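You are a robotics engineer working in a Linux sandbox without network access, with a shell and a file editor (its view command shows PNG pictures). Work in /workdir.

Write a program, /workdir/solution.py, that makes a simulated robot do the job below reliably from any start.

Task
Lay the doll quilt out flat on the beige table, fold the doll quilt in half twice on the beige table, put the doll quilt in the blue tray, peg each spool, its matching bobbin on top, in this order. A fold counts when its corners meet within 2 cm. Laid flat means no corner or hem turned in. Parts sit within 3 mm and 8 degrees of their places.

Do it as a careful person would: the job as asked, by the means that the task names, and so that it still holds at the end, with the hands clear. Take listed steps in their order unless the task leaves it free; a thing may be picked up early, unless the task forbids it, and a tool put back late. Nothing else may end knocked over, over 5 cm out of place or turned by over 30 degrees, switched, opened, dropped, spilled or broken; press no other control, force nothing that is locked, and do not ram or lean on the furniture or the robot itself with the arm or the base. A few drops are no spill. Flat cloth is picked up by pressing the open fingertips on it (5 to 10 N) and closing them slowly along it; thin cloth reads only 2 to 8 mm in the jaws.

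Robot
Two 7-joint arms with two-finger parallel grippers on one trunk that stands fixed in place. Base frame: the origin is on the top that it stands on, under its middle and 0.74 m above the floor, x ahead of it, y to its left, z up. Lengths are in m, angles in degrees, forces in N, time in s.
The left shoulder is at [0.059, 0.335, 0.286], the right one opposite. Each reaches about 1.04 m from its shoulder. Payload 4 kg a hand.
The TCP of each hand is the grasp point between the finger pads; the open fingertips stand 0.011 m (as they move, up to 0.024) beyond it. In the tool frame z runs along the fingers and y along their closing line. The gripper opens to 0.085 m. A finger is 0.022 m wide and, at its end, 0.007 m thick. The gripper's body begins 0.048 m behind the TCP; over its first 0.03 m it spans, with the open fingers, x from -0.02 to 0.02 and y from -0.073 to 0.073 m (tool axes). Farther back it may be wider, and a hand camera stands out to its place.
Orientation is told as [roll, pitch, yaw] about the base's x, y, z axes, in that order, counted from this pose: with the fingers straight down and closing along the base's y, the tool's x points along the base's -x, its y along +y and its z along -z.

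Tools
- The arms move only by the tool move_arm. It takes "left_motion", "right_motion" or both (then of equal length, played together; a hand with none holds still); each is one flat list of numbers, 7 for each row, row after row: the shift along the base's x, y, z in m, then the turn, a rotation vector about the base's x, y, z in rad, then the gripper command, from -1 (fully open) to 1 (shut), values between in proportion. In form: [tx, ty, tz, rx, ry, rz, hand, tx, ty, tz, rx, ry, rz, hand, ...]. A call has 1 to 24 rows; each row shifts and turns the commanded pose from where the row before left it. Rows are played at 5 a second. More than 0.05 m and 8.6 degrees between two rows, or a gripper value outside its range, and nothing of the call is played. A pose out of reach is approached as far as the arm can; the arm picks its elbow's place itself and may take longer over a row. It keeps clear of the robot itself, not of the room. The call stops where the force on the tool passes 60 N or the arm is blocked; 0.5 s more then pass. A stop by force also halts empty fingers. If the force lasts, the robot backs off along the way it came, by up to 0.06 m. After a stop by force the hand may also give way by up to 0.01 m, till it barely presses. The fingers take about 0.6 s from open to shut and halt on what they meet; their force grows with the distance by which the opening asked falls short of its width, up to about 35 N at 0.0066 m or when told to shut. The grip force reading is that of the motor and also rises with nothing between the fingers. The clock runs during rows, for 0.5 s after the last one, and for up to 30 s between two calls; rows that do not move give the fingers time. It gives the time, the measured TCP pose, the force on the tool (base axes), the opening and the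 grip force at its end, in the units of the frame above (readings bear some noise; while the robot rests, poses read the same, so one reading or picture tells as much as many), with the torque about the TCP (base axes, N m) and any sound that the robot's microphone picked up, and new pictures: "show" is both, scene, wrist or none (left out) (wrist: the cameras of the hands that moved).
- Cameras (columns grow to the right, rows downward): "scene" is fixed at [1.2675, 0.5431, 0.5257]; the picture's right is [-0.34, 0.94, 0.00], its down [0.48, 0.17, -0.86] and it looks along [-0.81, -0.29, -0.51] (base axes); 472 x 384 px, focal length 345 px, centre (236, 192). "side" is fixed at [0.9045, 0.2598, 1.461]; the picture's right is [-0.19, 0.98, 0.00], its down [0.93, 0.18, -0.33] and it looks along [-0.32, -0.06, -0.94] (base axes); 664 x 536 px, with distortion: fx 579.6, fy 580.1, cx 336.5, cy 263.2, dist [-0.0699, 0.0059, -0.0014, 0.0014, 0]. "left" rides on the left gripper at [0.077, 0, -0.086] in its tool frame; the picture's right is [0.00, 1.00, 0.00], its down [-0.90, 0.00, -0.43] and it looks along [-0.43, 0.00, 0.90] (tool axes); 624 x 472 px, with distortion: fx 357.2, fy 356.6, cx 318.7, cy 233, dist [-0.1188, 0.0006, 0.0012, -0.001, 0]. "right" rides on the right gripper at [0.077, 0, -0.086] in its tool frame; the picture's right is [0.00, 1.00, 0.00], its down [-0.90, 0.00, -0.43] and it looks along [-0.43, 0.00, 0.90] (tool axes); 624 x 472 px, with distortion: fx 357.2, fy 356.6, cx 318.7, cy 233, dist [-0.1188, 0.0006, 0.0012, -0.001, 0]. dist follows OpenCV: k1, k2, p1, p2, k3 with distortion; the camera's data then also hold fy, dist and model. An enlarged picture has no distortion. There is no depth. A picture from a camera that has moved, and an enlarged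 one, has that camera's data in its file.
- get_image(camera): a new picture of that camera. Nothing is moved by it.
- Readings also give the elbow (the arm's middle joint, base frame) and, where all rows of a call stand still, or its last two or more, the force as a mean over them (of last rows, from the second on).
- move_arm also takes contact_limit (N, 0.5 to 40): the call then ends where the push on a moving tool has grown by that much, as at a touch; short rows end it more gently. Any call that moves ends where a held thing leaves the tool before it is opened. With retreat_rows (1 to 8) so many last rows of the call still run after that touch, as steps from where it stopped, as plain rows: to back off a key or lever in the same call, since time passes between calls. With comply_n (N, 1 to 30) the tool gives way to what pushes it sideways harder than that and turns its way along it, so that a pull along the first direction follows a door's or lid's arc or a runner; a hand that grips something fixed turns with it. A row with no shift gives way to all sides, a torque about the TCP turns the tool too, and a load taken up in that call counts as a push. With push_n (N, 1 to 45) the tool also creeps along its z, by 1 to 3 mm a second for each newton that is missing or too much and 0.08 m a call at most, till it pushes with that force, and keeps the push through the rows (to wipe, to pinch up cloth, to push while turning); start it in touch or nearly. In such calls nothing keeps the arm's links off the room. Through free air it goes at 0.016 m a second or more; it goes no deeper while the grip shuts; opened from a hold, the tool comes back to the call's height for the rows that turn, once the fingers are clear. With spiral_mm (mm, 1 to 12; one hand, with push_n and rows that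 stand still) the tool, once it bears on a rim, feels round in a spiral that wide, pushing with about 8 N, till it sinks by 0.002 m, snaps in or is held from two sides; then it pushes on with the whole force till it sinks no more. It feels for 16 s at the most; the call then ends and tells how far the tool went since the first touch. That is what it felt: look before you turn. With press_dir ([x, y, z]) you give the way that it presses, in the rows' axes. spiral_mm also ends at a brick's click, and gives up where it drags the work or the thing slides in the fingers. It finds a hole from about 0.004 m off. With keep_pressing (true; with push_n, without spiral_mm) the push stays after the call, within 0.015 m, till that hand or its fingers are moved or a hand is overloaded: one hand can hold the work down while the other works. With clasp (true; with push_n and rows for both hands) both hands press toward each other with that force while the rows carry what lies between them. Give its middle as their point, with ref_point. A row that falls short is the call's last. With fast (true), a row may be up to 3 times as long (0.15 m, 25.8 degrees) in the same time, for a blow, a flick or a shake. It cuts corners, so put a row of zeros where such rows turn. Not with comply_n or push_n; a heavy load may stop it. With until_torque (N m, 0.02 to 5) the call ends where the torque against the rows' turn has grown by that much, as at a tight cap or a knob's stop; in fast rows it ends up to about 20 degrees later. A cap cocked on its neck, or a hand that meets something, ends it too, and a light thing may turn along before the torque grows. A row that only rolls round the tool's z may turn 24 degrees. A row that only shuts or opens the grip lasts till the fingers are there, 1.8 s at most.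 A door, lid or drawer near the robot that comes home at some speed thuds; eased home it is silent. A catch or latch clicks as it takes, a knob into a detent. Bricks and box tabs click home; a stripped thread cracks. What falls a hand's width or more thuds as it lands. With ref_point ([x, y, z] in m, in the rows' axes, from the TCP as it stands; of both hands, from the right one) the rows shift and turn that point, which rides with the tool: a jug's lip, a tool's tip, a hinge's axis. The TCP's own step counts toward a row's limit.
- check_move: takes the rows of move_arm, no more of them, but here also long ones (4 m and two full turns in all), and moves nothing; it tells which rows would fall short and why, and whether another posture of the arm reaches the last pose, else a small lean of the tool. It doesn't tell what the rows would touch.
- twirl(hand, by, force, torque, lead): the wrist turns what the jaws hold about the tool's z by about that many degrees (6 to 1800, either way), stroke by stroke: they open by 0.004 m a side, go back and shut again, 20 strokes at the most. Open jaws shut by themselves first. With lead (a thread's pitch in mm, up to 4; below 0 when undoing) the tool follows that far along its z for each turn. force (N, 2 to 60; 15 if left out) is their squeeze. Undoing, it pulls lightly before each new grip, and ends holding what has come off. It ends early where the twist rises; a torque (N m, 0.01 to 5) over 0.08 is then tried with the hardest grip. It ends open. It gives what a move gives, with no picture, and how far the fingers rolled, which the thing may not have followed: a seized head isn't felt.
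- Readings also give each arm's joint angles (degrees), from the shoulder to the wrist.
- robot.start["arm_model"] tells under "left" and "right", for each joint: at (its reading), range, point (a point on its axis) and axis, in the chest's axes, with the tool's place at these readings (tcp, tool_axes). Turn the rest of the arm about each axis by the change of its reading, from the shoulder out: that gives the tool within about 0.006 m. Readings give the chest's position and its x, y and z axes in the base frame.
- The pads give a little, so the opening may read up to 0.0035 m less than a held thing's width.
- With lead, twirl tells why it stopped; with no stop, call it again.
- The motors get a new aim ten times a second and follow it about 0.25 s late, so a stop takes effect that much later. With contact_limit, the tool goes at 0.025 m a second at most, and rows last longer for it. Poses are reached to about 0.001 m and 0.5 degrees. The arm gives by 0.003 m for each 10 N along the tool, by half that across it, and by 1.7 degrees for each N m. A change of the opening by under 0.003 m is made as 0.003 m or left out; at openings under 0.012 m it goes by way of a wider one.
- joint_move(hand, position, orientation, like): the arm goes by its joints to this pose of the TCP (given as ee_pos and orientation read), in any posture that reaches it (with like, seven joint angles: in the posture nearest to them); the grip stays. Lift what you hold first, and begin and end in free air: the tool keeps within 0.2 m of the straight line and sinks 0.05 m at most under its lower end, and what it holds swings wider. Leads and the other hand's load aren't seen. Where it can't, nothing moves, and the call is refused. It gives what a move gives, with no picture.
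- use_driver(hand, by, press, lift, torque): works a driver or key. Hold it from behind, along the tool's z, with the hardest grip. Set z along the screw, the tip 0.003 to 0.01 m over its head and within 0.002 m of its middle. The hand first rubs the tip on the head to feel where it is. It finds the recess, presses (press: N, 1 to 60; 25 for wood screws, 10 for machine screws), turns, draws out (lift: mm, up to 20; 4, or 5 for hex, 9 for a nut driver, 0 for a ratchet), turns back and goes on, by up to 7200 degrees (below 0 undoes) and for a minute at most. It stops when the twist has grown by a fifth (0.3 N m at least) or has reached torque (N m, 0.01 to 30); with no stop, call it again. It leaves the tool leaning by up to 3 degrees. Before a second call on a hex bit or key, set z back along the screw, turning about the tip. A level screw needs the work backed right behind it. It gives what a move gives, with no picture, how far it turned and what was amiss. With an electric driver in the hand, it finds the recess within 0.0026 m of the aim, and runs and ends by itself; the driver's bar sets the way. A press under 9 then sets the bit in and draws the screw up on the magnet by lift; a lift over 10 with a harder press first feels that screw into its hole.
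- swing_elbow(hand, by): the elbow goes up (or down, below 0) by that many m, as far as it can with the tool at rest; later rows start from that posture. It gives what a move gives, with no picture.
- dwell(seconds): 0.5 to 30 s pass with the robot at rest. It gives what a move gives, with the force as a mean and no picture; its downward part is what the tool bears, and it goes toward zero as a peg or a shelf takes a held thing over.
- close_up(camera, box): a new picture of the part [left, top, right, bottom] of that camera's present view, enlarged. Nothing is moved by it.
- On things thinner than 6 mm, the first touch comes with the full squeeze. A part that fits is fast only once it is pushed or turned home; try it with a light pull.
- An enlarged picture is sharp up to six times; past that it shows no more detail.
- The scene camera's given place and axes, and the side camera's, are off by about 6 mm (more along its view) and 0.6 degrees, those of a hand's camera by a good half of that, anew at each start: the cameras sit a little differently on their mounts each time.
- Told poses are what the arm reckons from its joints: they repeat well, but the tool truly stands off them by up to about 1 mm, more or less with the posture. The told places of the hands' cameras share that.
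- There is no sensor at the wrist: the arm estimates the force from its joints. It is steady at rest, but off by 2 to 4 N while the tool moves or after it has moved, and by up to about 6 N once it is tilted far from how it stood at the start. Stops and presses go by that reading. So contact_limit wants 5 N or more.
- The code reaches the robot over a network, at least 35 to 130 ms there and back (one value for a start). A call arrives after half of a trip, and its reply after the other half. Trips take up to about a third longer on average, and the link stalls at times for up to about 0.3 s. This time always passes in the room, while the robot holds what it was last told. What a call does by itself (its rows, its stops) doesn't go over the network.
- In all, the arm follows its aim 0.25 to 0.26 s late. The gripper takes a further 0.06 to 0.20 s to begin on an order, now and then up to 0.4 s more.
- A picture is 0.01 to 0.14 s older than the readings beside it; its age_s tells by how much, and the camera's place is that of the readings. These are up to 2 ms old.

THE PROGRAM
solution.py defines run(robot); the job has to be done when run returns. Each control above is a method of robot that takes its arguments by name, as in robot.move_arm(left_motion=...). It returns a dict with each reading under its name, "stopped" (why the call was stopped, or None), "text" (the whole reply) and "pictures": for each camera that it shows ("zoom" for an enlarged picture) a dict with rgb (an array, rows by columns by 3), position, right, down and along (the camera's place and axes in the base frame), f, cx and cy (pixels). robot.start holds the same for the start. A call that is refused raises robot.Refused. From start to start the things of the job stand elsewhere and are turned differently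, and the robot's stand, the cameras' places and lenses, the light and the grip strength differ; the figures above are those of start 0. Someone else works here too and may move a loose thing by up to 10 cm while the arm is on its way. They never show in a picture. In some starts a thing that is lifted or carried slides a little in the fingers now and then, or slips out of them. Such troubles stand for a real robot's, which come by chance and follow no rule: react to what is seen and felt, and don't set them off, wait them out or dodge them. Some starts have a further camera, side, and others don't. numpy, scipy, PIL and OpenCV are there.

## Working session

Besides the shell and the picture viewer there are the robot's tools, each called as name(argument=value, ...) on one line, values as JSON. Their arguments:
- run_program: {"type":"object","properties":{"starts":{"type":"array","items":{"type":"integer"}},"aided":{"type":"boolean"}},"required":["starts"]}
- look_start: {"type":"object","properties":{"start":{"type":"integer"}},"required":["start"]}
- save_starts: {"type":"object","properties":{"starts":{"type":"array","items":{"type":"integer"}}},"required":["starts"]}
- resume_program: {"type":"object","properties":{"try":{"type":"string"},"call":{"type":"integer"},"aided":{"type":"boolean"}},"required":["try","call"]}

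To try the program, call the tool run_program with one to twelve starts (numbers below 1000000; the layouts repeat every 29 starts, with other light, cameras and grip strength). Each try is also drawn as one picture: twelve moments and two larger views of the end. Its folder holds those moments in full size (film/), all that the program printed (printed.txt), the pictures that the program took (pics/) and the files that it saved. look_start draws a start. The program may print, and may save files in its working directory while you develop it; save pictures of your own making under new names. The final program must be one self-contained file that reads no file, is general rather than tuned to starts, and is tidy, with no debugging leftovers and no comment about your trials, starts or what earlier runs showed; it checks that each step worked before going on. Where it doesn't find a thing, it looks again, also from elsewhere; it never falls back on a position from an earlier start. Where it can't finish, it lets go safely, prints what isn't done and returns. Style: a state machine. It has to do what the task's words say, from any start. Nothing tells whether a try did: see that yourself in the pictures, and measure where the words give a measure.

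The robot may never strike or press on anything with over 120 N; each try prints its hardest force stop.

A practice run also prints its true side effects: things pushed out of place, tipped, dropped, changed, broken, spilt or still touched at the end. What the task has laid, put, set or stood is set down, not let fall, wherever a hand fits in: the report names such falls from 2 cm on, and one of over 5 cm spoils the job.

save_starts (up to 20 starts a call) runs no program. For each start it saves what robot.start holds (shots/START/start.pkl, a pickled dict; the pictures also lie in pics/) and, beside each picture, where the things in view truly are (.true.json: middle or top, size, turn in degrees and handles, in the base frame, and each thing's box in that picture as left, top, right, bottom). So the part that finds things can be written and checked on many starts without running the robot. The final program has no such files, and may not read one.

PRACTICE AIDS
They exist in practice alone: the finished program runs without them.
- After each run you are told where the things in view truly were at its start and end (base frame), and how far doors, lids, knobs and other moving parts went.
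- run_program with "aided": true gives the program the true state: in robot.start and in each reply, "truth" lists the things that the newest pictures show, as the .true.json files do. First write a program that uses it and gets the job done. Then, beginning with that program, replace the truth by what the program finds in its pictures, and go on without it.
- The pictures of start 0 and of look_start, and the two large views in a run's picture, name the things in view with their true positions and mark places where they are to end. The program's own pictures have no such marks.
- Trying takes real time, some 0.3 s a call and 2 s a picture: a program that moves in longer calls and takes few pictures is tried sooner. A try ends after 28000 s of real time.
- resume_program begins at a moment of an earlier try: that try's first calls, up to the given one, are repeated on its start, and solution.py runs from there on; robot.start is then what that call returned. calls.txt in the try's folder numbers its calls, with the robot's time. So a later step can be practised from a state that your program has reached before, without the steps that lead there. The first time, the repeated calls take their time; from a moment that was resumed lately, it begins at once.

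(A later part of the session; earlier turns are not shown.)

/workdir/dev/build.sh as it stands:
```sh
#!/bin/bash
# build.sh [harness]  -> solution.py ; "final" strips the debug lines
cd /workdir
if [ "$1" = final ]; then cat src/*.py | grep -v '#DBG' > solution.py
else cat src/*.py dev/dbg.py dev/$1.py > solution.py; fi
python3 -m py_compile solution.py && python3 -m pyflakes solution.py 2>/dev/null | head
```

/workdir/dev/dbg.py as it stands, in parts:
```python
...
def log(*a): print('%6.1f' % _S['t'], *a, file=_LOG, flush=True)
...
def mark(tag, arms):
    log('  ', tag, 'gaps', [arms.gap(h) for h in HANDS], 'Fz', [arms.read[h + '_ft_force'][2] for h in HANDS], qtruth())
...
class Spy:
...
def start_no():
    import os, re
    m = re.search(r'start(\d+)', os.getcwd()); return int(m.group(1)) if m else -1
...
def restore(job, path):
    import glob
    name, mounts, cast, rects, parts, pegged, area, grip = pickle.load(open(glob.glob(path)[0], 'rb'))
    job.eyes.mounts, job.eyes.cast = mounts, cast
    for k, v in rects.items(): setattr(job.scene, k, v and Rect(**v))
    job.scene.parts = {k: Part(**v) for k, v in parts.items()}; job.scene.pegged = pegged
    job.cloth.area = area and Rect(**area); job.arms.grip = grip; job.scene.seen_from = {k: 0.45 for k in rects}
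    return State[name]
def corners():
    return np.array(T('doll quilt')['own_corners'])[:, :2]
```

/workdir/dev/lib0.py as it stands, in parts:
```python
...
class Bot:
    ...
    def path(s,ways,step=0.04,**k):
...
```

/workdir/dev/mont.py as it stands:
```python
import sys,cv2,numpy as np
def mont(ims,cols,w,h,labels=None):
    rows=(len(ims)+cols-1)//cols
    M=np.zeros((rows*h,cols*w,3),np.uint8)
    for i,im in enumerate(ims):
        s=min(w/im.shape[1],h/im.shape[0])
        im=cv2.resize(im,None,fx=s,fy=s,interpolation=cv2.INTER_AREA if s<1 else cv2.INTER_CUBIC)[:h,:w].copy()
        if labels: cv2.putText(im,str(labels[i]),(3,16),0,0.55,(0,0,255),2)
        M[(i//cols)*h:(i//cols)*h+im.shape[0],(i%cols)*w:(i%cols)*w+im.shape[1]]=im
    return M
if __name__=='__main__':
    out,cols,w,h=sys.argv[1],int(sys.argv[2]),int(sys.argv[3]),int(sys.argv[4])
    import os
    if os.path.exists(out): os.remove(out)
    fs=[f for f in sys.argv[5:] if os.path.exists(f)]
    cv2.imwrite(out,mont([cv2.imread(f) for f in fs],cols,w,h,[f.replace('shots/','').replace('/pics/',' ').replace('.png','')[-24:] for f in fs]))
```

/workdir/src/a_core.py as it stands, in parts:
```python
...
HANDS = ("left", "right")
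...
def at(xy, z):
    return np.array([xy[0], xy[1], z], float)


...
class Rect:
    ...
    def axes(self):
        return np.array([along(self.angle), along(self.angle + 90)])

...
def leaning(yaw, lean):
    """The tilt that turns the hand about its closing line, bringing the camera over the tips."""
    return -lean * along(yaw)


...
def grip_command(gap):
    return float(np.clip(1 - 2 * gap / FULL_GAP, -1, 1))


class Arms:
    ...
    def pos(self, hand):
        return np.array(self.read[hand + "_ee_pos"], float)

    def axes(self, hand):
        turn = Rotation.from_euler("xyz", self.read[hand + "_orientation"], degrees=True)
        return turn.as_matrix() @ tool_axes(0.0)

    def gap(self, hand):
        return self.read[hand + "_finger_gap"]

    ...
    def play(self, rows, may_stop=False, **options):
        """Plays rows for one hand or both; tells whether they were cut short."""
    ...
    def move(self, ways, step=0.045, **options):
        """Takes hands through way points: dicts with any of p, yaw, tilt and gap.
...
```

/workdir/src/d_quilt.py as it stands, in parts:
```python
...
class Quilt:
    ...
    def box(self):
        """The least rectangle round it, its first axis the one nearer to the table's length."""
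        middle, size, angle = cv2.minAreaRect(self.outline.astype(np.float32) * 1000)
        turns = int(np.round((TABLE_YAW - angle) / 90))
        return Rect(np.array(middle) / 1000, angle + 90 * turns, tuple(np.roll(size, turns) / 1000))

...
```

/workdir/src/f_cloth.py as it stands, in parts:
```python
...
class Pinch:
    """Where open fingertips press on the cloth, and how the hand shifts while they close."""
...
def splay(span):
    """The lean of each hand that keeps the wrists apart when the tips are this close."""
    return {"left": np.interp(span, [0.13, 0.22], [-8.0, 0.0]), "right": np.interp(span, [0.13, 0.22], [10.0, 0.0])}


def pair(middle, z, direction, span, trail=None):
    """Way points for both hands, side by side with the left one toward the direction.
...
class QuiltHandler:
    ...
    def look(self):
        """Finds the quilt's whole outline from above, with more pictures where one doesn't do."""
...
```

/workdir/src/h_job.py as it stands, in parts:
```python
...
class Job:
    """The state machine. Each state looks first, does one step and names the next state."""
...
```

View /tmp/m.png

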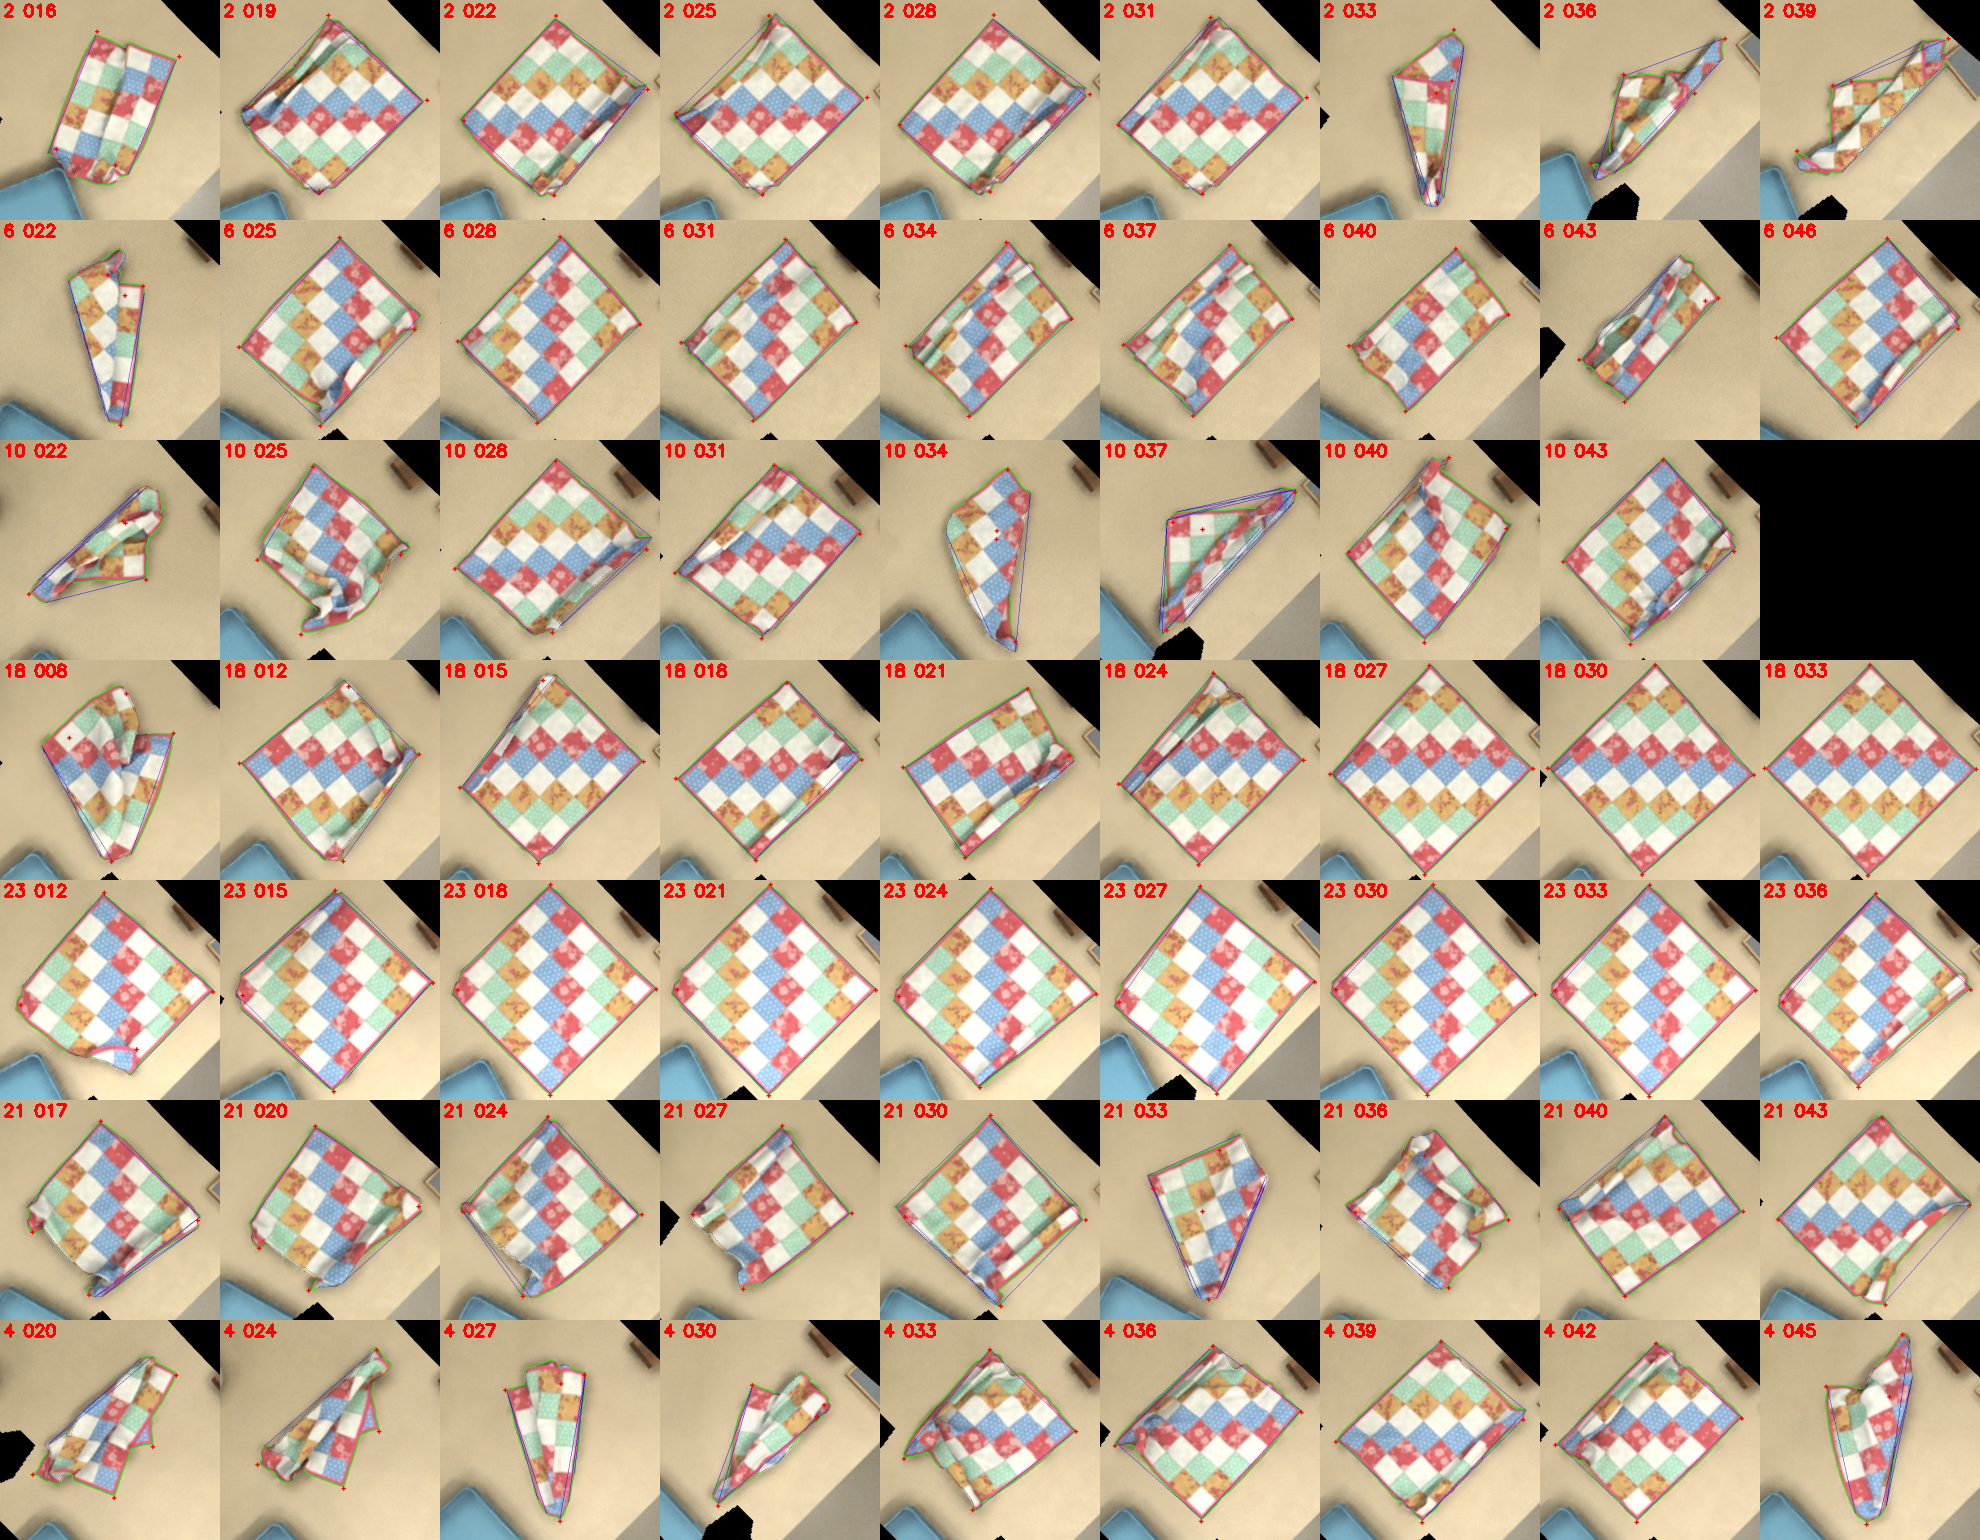

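```bash
cd /workdir; d=runs/028_start23; python3 dev/mont.py /tmp/m.png 4 480 363 $d/q008.jpg $d/v009*.png $d/q010.jpg $d/v01[0-4]*.png $d/v020*.png $d/v026*.png  $d/v029*.png; ls $d/*.png | sed 's/.*\///' | tr '\n' ' '; grep -v -E "pic|drift|mount|touch" $d/log.txt | awk '$1>25 && $1<125' | cut -c1-170
```

```text
film.png v001_left.png v002_left.png v003_left.png v004_left.png v005_left.png v006_left.png v007_left.png v008_left.png v009_right.png v010_left.png v011_right.png v012_right.png v013_left.png v014_right.png v015_right.png v016_left.png v017_right.png v018_right.png v019_left.png v020_right.png v021_right.png v022_left.png v023_right.png v024_right.png v025_left.png v026_right.png v027_right.png v028_left.png v029_right.png v030_right.png v031_left.png v032_right.png v033_right.png v034_left.png v035_right.png v036_right.png v037_left.png v038_right.png v039_right.png v040_left.png v041_right.png v042_right.png v043_left.png v044_right.png v045_right.png v046_left.png v047_right.png   26.7 closed 0.0269 [-0.0006 -0.0004 -0.0007] [ 0.0005 -0.     -0.0117]
  26.7 pose [-3.6000e+01  2.3171e+02  0.0000e+00  1.0300e-01]
  36.2 == CLEAR  real 84 calls 19 j3 [16.0, -71.1] elbow v 0.183
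  36.2 area 0.43742640687119283 -0.18242640687119285 45.0
  36.2 == FLATTEN  real 84 calls 19 j3 [16.0, -71.1] elbow v 0.183
  38.4 quilt area 0.306 flat False box [0.1956 0.2352] 54.1 hem 0.63 Q [(723, -72, 1), (680, -138, 1), (595, 38, 1), (773, 88, 1)] open 0.31 top 0.068 pair 184 all 245
  38.4 DRAPE 0 0.745 0.063
  53.5    closed gaps [0.0027, 0.0853] Fz [8.3, 0.1] Q [(723, -73, 1), (680, -138, 1), (587, 58, 1), (759, 74, 1)] open 0.31 top 0.064 pair 173 all 226
  61.2    hanging gaps [0.0027, 0.0853] Fz [-1.5, 0.1] Q [(552, 9, 177), (648, 45, 108), (727, 34, 303), (626, 7, 432)] open 0.12 top 0.486 pair 166 all 327
  68.3    released gaps [0.0503, 0.0853] Fz [-1.0, 0.1] Q [(359, -149, 1), (508, -72, 9), (460, -267, 6), (291, -330, 1)] open 0.47 top 0.038 pair 179 all 336
  68.3 == FLATTEN  real 296 calls 30 j3 [-2.3, -71.1] elbow v -0.065
  76.7 quilt area 0.459 flat False box [0.225  0.3485] 36.4 hem 0.59 Q [(359, -149, 1), (508, -72, 9), (460, -267, 6), (291, -330, 1)] open 0.47 top 0.038 pair 179 all 33
  76.7 SPREAD 0.256 1.0 [(np.float64(0.478), np.float64(-0.086), np.float64(-0.566020719013757)), (np.float64(0.445), np.float64(-0.297), np.float64(0.7075258987671962))]
  86.9    closed gaps [0.002, 0.0027] Fz [8.9, 8.0] Q [(357, -149, 1), (470, -65, 7), (438, -275, 13), (292, -330, 1)] open 0.40 top 0.037 pair 156 all 319
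  92.4    carried gaps [0.002, 0.0027] Fz [-0.9, -0.2] Q [(583, -33, 82), (584, -40, 358), (390, -34, 375), (281, -30, 124)] open 0.12 top 0.384 pair 276 all 383
  93.8 stretch 0.212 0.225
  99.5    carried gaps [0.002, 0.0027] Fz [-0.8, 0.7] Q [(583, -52, 1), (593, -311, 11), (382, -304, 23), (274, -95, 1)] open 0.71 top 0.025 pair 260 all 385
 104.7    released gaps [0.0503, 0.0503] Fz [-0.5, -0.4] Q [(581, -55, 1), (596, -383, 7), (385, -353, 10), (273, -100, 1)] open 0.89 top 0.025 pair 312 all 429
 104.7 == FLATTEN  real 476 calls 46 j3 [21.9, -36.7] elbow v -0.101
 109.7 quilt area 0.870 flat False box [0.3318 0.3291] 48.7 hem 0.88 Q [(581, -55, 1), (596, -383, 7), (385, -353, 10), (273, -100, 1)] open 0.89 top 0.025 pair 312 all 4
 109.7 SPREAD 0.273 1.0 [(np.float64(0.558), np.float64(-0.091), np.float64(0.0)), (np.float64(0.329), np.float64(-0.107), np.float64(0.0))]
 119.0    closed gaps [0.002, 0.002] Fz [8.3, 7.7] Q [(585, -100, 0), (596, -383, 7), (385, -353, 11), (289, -117, 1)] open 0.78 top 0.025 pair 283 all 406
 123.8    carried gaps [0.002, 0.002] Fz [0.2, 1.1] Q [(593, -339, 350), (587, -363, 83), (288, -343, 79), (298, -344, 340)] open 0.09 top 0.381 pair 268 all 408
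```

View /tmp/m.png

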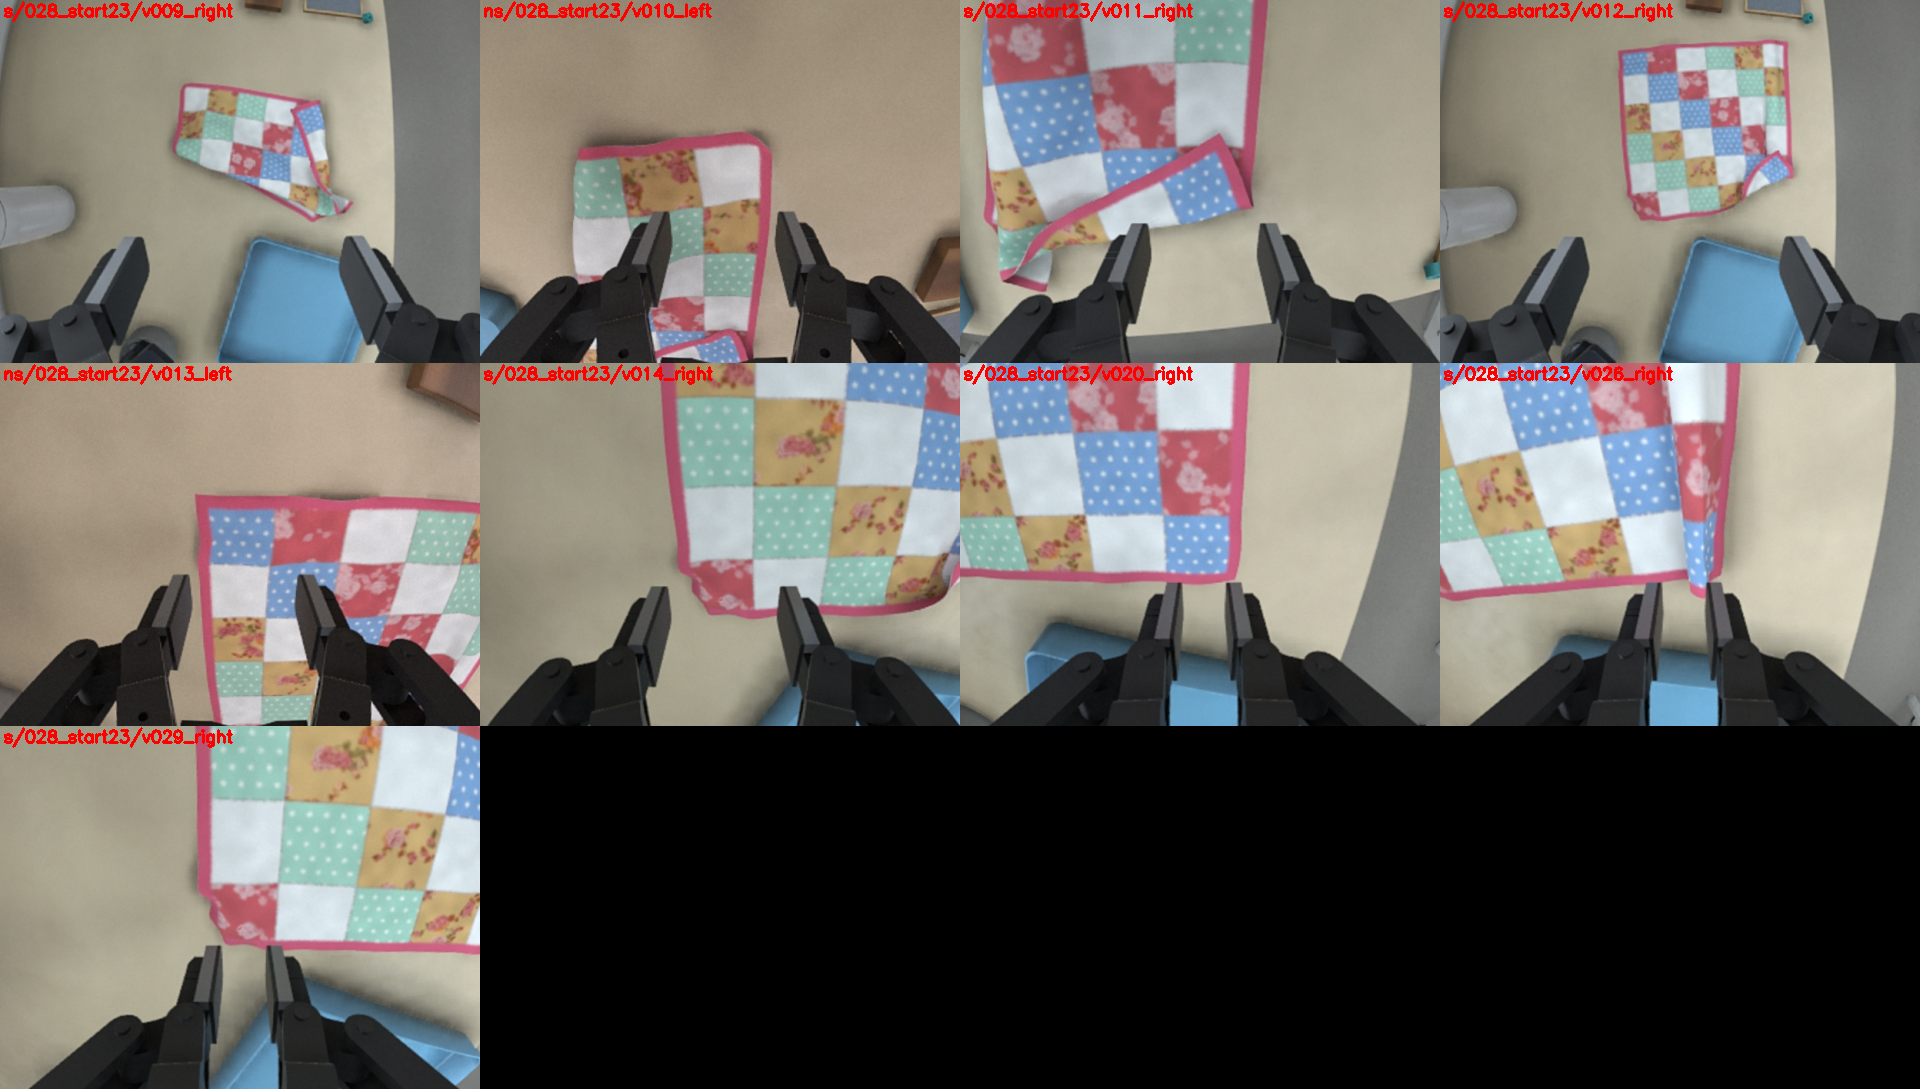

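```bash
cd /workdir; grep "quilt area 0.9[6-9]" runs/028_start{23,7,13,18}/log.txt | sed -e 's/runs.028_//' -e 's/log.txt//' | cut -c1-200; python3 - <<'EOF'
import cv2,numpy as np,sys
sys.path.insert(0,'dev'); from mont import mont
ims=[cv2.imread('runs/028_start23/v029_right.png')[190:330,220:400],cv2.imread('runs/028_start23/v014_right.png')[220:360,230:410],cv2.imread('runs/028_start23/v009_right.png')[220:310,370:490],cv2.imread('runs/028_start23/v011_right.png')[260:400,20:200]]
cv2.imwrite('/tmp/m.png',mont(ims,4,480,380))
EOF
```

```text
start23/: 157.1 quilt area 0.985 flat False box [0.3366 0.3358] 45.1 hem 0.97 Q [(602, -30, 1), (603, -361, 9), (269, -361, 1), (289, -50, 1)] open 1.00 top 0.015 pair 331 all 469
start23/: 175.2 quilt area 0.985 flat False box [0.3367 0.3358] 45.0 hem 0.99 Q [(604, -83, 1), (603, -415, 9), (269, -413, 1), (291, -102, 1)] open 0.99 top 0.015 pair 332 all 470
start23/: 225.6 quilt area 0.965 flat False box [0.3371 0.3328] 50.7 hem 0.99 Q [(575, -93, 1), (605, -424, 8), (274, -445, 1), (264, -147, 1)] open 0.97 top 0.016 pair 331 all 463
start23/: 241.1 quilt area 0.983 flat False box [0.3366 0.3352] 43.7 hem 0.99 Q [(607, -17, 1), (594, -351, 8), (266, -339, 1), (288, -29, 1)] open 1.00 top 0.009 pair 328 all 469
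start23/: 258.1 quilt area 0.990 flat False box [0.337  0.3357] 45.0 hem 0.99 Q [(604, -64, 1), (605, -397, 8), (270, -396, 1), (289, -81, 1)] open 1.00 top 0.008 pair 333 all 471
start23/: 303.7 quilt area 0.985 flat False box [0.3368 0.3351] 45.9 hem 0.99 Q [(595, -4, 1), (599, -336, 9), (264, -335, 1), (276, -28, 1)] open 0.99 top 0.014 pair 332 all 468
start23/: 320.8 quilt area 0.991 flat False box [0.3374 0.3354] 46.2 hem 0.99 Q [(599, -56, 1), (605, -389, 9), (273, -399, 1), (281, -81, 1)] open 1.00 top 0.009 pair 333 all 473
start23/: 336.3 quilt area 0.984 flat False box [0.337  0.3351] 45.6 hem 0.99 Q [(594, -3, 1), (595, -335, 9), (267, -342, 1), (275, -25, 1)] open 1.00 top 0.009 pair 329 all 471
start7/: 283.4 quilt area 0.968 flat False box [0.3332 0.3361] 48.4 hem 0.99 Q [(620, -349, 1), (304, -341, 1), (271, -35, 4), (598, -16, 1)] open 0.97 top 0.010 pair 327 all 470
start7/: 327.5 quilt area 0.976 flat False box [0.3366 0.3353] 46.7 hem 0.98 Q [(595, -357, 1), (275, -342, 1), (251, -36, 1), (583, -24, 1)] open 0.97 top 0.015 pair 332 all 470
start18/: 240.9 quilt area 0.967 flat False box [0.3373 0.3326] 41.9 hem 1.00 Q [(255, 9, 1), (587, 3, 10), (569, -326, 1), (236, -307, 3)] open 0.98 top 0.017 pair 329 all 468
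start18/: 257.5 quilt area 0.990 flat True box [0.3372 0.3349] 44.8 hem 1.00 Q [(261, -36, 1), (589, -39, 10), (593, -371, 1), (255, -368, 3)] open 0.98 top 0.010 pair 332 all 471
```

View /tmp/m.png

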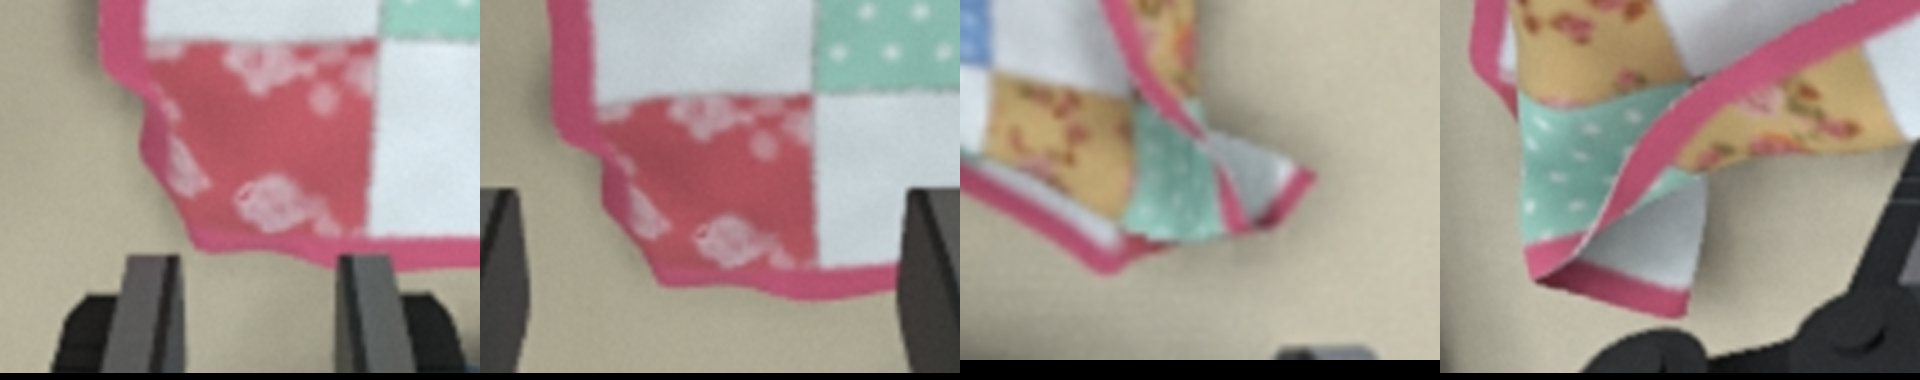

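```bash
cd /workdir; for s in 1 11 18; do echo "--- $s"; sed -n '/== FOLD_TWICE/,/== FLATTEN/p' runs/028_start$s/log.txt | grep -v -E "pic|mount|==" | sed -e 's/np.float64//g' -e 's/array//g' -e 's/open.*pair/pair/' | cut -c1-250; done; grep -E "SHORT|STOP" runs/028_start7/log.txt | cut -c1-500
```

```text
--- 1
 295.3 quilt area 0.481 flat False box [0.3404 0.166 ] 43.8 hem 0.66 Q [(247, -250, 1), (576, -252, 1), (582, -240, 1), (250, -241, 1)] pair 14 all 335
 300.9 drift [ 0.0014 -0.0044] 0.23
 300.9 drift [-0.0008  0.0016] 0.02
 304.1    touch gaps [0.0604, 0.0604] Fz [1.4, 1.8] Q [(247, -250, 1), (576, -252, 1), (582, -240, 1), (250, -241, 1)] pair 14 all 335
 307.2    closed gaps [0.0023, 0.0116] Fz [6.9, 6.6] Q [(277, -249, 1), (553, -255, 1), (563, -239, 1), (276, -243, 1)] pair 18 all 286
 307.2 fold2 ((0.3403583984375), (0.16602764892578126)) 43.81268310546875 [('left', (-8.0), ([ 0.41464742, -0.11384419]), ([313.7,   5.9,  -6.1])), ('right', (10.0), ([ 0.41422315, -0.23461803]), ([313.7,  -6.6,   6.9]))]
 311.5    carried gaps [0.002, 0.0112] Fz [-0.5, -0.6] Q [(356, -41, 39), (351, -54, 55), (467, -51, 1), (500, -4, 1)] pair 58 all 166
 315.2    carried gaps [0.002, 0.0109] Fz [0.3, 0.7] Q [(349, -57, 1), (339, -105, 9), (453, -89, 1), (515, -13, 6)] pair 99 all 199
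 318.8    released gaps [0.03, 0.03] Fz [-1.4, -0.3] Q [(345, -64, 1), (340, -98, 3), (452, -90, 1), (515, -13, 6)] pair 100 all 195
 322.7 quilt area 0.325 flat False box [0.2542 0.2057] 51.4 hem 0.59 Q [(345, -64, 1), (340, -98, 3), (452, -90, 1), (515, -13, 6)] pair 100 all 195
--- 11
 226.1 quilt area 0.496 flat False box [0.3416 0.1681] 45.7 hem 0.67 Q [(603, -252, 1), (269, -251, 1), (262, -248, 1), (593, -249, 1)] pair 11 all 341
 231.2 drift [ 0.0016 -0.0032] 0.13
 231.2 drift [ 0.0018 -0.0004] 0.01
 234.1    touch gaps [0.0604, 0.0604] Fz [1.3, 0.4] Q [(603, -251, 1), (270, -252, 1), (262, -248, 1), (593, -249, 1)] pair 11 all 341
 241.8    closed gaps [0.0056, 0.006] Fz [6.9, 6.4] Q [(573, -255, 1), (299, -251, 1), (291, -250, 1), (575, -244, 1)] pair 11 all 284
 241.8 fold2 ((0.341632080078125), (0.1681046905517578)) 45.680274963378906 [('left', (-8.0), ([ 0.42914311, -0.109248  ]), ([315.5,   6.1,  -5.7])), ('right', (10.0), ([ 0.43338575, -0.23228458]), ([316. ,  -7.2,   7.4]))]
 247.3    carried gaps [0.0027, 0.0032] Fz [-0.5, -0.8] Q [(347, -45, 46), (354, -44, 57), (356, -37, 40), (360, -45, 38)] pair 13 all 20
 251.1    carried gaps [0.0027, 0.0032] Fz [-1.1, 0.4] Q [(338, -82, 3), (348, -78, 2), (352, -65, 5), (355, -64, 4)] pair 11 all 25
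 254.6    released gaps [0.0299, 0.0299] Fz [0.1, -1.0] Q [(338, -82, 3), (348, -78, 2), (352, -65, 5), (355, -64, 4)] pair 11 all 25
 258.6 quilt area 0.259 flat False box [0.1739 0.1757] 50.5 hem 0.52 Q [(338, -82, 3), (348, -78, 2), (352, -65, 5), (355, -64, 4)] pair 11 all 25
 261.0 tray [ 0.2372 -0.13  ] 156.0 ([0.238, -0.13], 66.0)
 264.1 drift [-0.0052 -0.0062] 0.15
 264.1 drift [ 0.     -0.0014] 0.1
 266.6    touch gaps [0.0503, 0.05] Fz [1.6, 1.0] Q [(338, -82, 3), (348, -78, 2), (352, -65, 4), (355, -64, 4)] pair 11 all 25
 274.0    closed gaps [0.0032, 0.0065] Fz [7.9, 8.1] Q [(339, -93, 1), (344, -100, 2), (350, -80, 6), (354, -77, 5)] pair 9 all 25
 283.9    STOP stopped in row 20 (left hand): the arm was blocked (hand on the other arm); the commanded pose is now the measured one
 283.9 MISHAP stopped in row 20 (left hand): the arm was blocked (hand on the other arm); the commanded pose is now the measured one
 285.1    STOP stopped in row 4 (left hand): the force on the tool passed its limit at 60 N (the readings are from after the stop) (hand on the other arm); the comma
 289.8    released gaps [0.0408, 0.0399] Fz [-1.5, -0.4] Q [(156, -298, 5), (103, -250, 6), (129, -278, 5), (135, -281, 5)] pair 39 all 72
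 300.0 quilt area 0.064 flat False box [0.0735 0.1153] 66.0 hem 0.20 Q [(156, -298, 5), (103, -250, 6), (129, -278, 5), (135, -281, 5)] pair 39 all 72
--- 18
 285.9 quilt area 0.499 flat False box [0.3396 0.1683] 45.0 hem 0.67 Q [(252, -249, 1), (587, -250, 1), (590, -252, 4), (252, -252, 4)] pair 4 all 338
 290.5 drift [ 0.0006 -0.0024] 0.07
 290.5 drift [-0.0006  0.0004] 0.01
 293.2    touch gaps [0.0605, 0.0605] Fz [3.4, 0.6] Q [(252, -249, 1), (587, -250, 1), (589, -251, 4), (252, -252, 4)] pair 4 all 337
 296.5    closed gaps [0.0024, 0.0032] Fz [7.1, 7.2] Q [(274, -245, 1), (570, -242, 1), (558, -254, 2), (274, -245, 4)] pair 17 all 296
 296.5 fold2 ((0.3396264953613281), (0.1682913818359375)) 45.00004196166992 [('left', (-8.0), ([ 0.4205164 , -0.10967226]), ([315. ,   6.2,  -5.8])), ('right', (10.0), ([ 0.42306199, -0.23355737]), ([315.3,  -6.9,   7.1]))]
 301.3    carried gaps [0.0024, 0.0028] Fz [-1.8, 0.0] Q [(346, -21, 38), (348, -35, 37), (330, -46, 54), (355, -20, 41)] pair 27 all 38
 305.2    carried gaps [0.0024, 0.0028] Fz [-0.8, -0.6] Q [(339, -59, 4), (342, -62, 2), (322, -91, 1), (339, -60, 5)] pair 36 all 37
 308.7    released gaps [0.0304, 0.0301] Fz [0.3, -1.0] Q [(339, -59, 4), (342, -62, 2), (322, -91, 1), (339, -60, 5)] pair 36 all 37
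 312.7 quilt area 0.267 flat False box [0.1823 0.1781] 46.9 hem 0.52 Q [(339, -59, 4), (342, -62, 2), (322, -91, 1), (339, -60, 5)] pair 36 all 37
 107.7    SHORT left [0.3845 0.228  0.2641] [ 6.230e-01  1.390e-01  3.900e-01  2.250e+02  2.841e+00 -9.640e-01] [49.1, 7.5, 36.3, 108.2, -4.9, 65.6, -124.8] time_s: 107.7
 118.1    SHORT right [ 0.4628 -0.0072  0.2525] [3.3800e-01 8.0000e-02 3.9900e-01 2.2500e+02 1.8031e+01 1.8031e+01] [175.2, -48.7, 97.2, 85.6, 51.6, 81.3, 17.6] time_s: 118.1
 120.1    SHORT right [0.3551 0.0656 0.3799] [3.3800e-01 8.0000e-02 3.9900e-01 2.2500e+02 1.8031e+01 1.8031e+01] [175.2, -24.4, 94.1, 90.1, 38.8, 69.9, -32.3] time_s: 120.1
```

```bash
cd /workdir; cat > dev/x3.py <<'EOF'

def trial(job, q, push, w, n, du=0.0, undo=True):
    cl, arms = job.cloth, job.arms
    C = corners(); box = q.box; mid = box.centre + (C.mean(0) - box.centre) @ box.axes[0] * box.axes[0] + du * box.axes[0]
    P = {h: Pinch(way["p"][:2], way["yaw"], w, splay(0.128)[h]) for h, way in pair(mid, 0.0, box.angle + 90, 0.128).items()}
    if arms.pos('left')[2] > 0.15:
        arms.move({h: [dict(p=at(p.xy + s * 0.1 * V, 0.17), yaw=p.yaw, tilt=leaning(p.yaw, p.lean), gap=w)] for (h, p), s in zip(P.items(), (1, -1))})
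    arms.move({h: [dict(p=at(p.xy, 0.06), yaw=p.yaw, tilt=leaning(p.yaw, p.lean), gap=w), dict(p=at(p.xy, 0.036))] for h, p in P.items()})
    arms.move({h: [dict(p=at(p.xy, 0.005))] for h, p in P.items()}, step=0.005, contact_limit=6)
    arms.play({h: [[0, 0, 0, 0, 0, 0, arms.grip[h]]] * 3 for h in HANDS}, push_n=push)
    C0 = corners(); t = _S['t']; z0 = [arms.pos(h)[2] for h in HANDS]
    arms.play({h: [[0, 0, 0, 0, 0, 0, g] for g in np.linspace(arms.grip[h], 1, n + 1)[1:]] + [[0, 0, 0, 0, 0, 0, 1]] for h in HANDS}, push_n=push)
    C1 = corners()
    log('TRIAL push', push, 'w', w, 'n', n, 'z', z0, 'dt %.1f' % (_S['t'] - t), 'gaps', [arms.gap(h) for h in HANDS], 'moved u', ((C1 - C0) @ U * 1000).round(), 'v', ((C1 - C0) @ V * 1000).round())
    if undo:
        arms.play({h: [[0, 0, 0, 0, 0, 0, g] for g in np.linspace(1, grip_command(w + 0.004), n + 1)[1:]] for h in HANDS}, push_n=push)
        arms.move({h: [dict(p=at(arms.pos(h), 0.06))] for h in HANDS}); mark('undone', arms)
def run(robot):
    job = _S['job'] = Job(Spy(robot)); s = start_no()
    restore(job, '/workdir/runs/028_start%d/state_%03d.pkl' % (s, {18: 138, 11: 105}[s]))
    q = job.cloth.look()
    for push, w, n in ((20, 0.06, 4), (12, 0.06, 4), (4, 0.06, 4), (30, 0.05, 4), (12, 0.05, 1), (12, 0.05, 12), (20, 0.04, 4), (7, 0.04, 4)):
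        trial(job, q, push, w, n)
EOF
dev/build.sh x3
```

```text
(no output)
```

resume_program(try="028_start18", call=138, aided=true)

```text
start 18: the program crashed; ended at 325 s after 10 calls; force stops 0; side effects: none; picture: runs/029_start18/film.png
truly, at the start (base frame, m): doll quilt middle [0.553, 0.446, 0.021], its own corners [[0.593, 0.469, 0.001], [0.584, 0.377, 0.001], [0.448, 0.509, 0.003], [0.599, 0.592, 0.002]], 29% lying open; beige table top [0.172, 0.082, 0.0], turned 45.0 degrees; basket top [0.236, -0.192, 0.004], turned 39.0 degrees; peg stand middle [0.682, 0.361, 0.042], turned 35.0 degrees; teal quilting spool middle [0.782, 0.363, 0.013], turned -161.0 degrees; teal bobbin middle [0.755, 0.162, 0.014], turned -110.0 degrees; orange quilting spool middle [0.782, 0.283, 0.03], turned 40.0 degrees; orange bobbin middle [0.784, 0.215, 0.014], turned 40.0 degrees; blue tray middle [0.236, -0.192, 0.02], turned 39.0 degrees
truly, at the end (base frame, m): doll quilt middle [0.42, 0.177, 0.002], its own corners [[0.367, 0.01, 0.001], [0.585, 0.235, 0.001], [0.587, 0.237, 0.004], [0.367, 0.011, 0.004]], 48% lying open; beige table top [0.172, 0.082, 0.0], turned 45.0 degrees; basket top [0.236, -0.192, 0.004], turned 39.0 degrees; peg stand middle [0.682, 0.361, 0.042], turned 35.0 degrees; teal quilting spool middle [0.782, 0.363, 0.013], turned -161.0 degrees; teal bobbin middle [0.755, 0.162, 0.014], turned -110.0 degrees; orange quilting spool middle [0.782, 0.283, 0.03], turned 40.0 degrees; orange bobbin middle [0.784, 0.215, 0.014], turned 40.0 degrees; peg stand parts board middle [0.784, 0.249, 0.004], turned 40.0 degrees; blue tray middle [0.236, -0.192, 0.02], turned 39.0 degrees
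Traceback (most recent call last):
  File "solution.py", line 1752, in run
    trial(job, q, push, w, n)
    ~~~~~^^^^^^^^^^^^^^^^^^^^
  File "solution.py", line 1746, in trial
    arms.move({h: [dict(p=at(arms.pos(h), 0.06))] for h in HANDS}); mark('undone', arms)
    ~~~~~~~~~^^^^^^^^^^^^^^^^^^^^^^^^^^^^^^^^^^^^^^^^^^^^^^^^^^^^^
  File "solution.py", line 241, in move
    stopped = self.play(rows, **options)
  File "solution.py", line 209, in play
    raise Mishap(self.read["stopped"])
<run_path>.Mishap: stopped in row 1 (left hand): the held thing left the tool; the commanded pose is now the measured one
```

```bash
cd /workdir; d=$(ls -d runs/* | tail -1); grep -v -E "pic|drift|mount" $d/log.txt | sed -e 's/np.float64//g' -e 's/gaps.*Fz \[[^]]*\]//' | cut -c1-230
```

```text
 285.9 quilt area 0.498 flat False box [0.3396 0.1683] 45.0 hem 0.67 Q [(252, -249, 1), (587, -250, 1), (590, -252, 4), (252, -252, 4)] open 0.52 top 0.013 pair 4 all 338
 308.1 TRIAL push 20 w 0.06 n 4 z [(0.0212), (0.0204)] dt 11.8 gaps [0.0059, 0.0032] moved u [ 29. -27. -28.  28.] v [-2. -3. -3.  1.]
 324.9    STOP stopped in row 1 (left hand): the held thing left the tool; the commanded pose is now the measured one
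```

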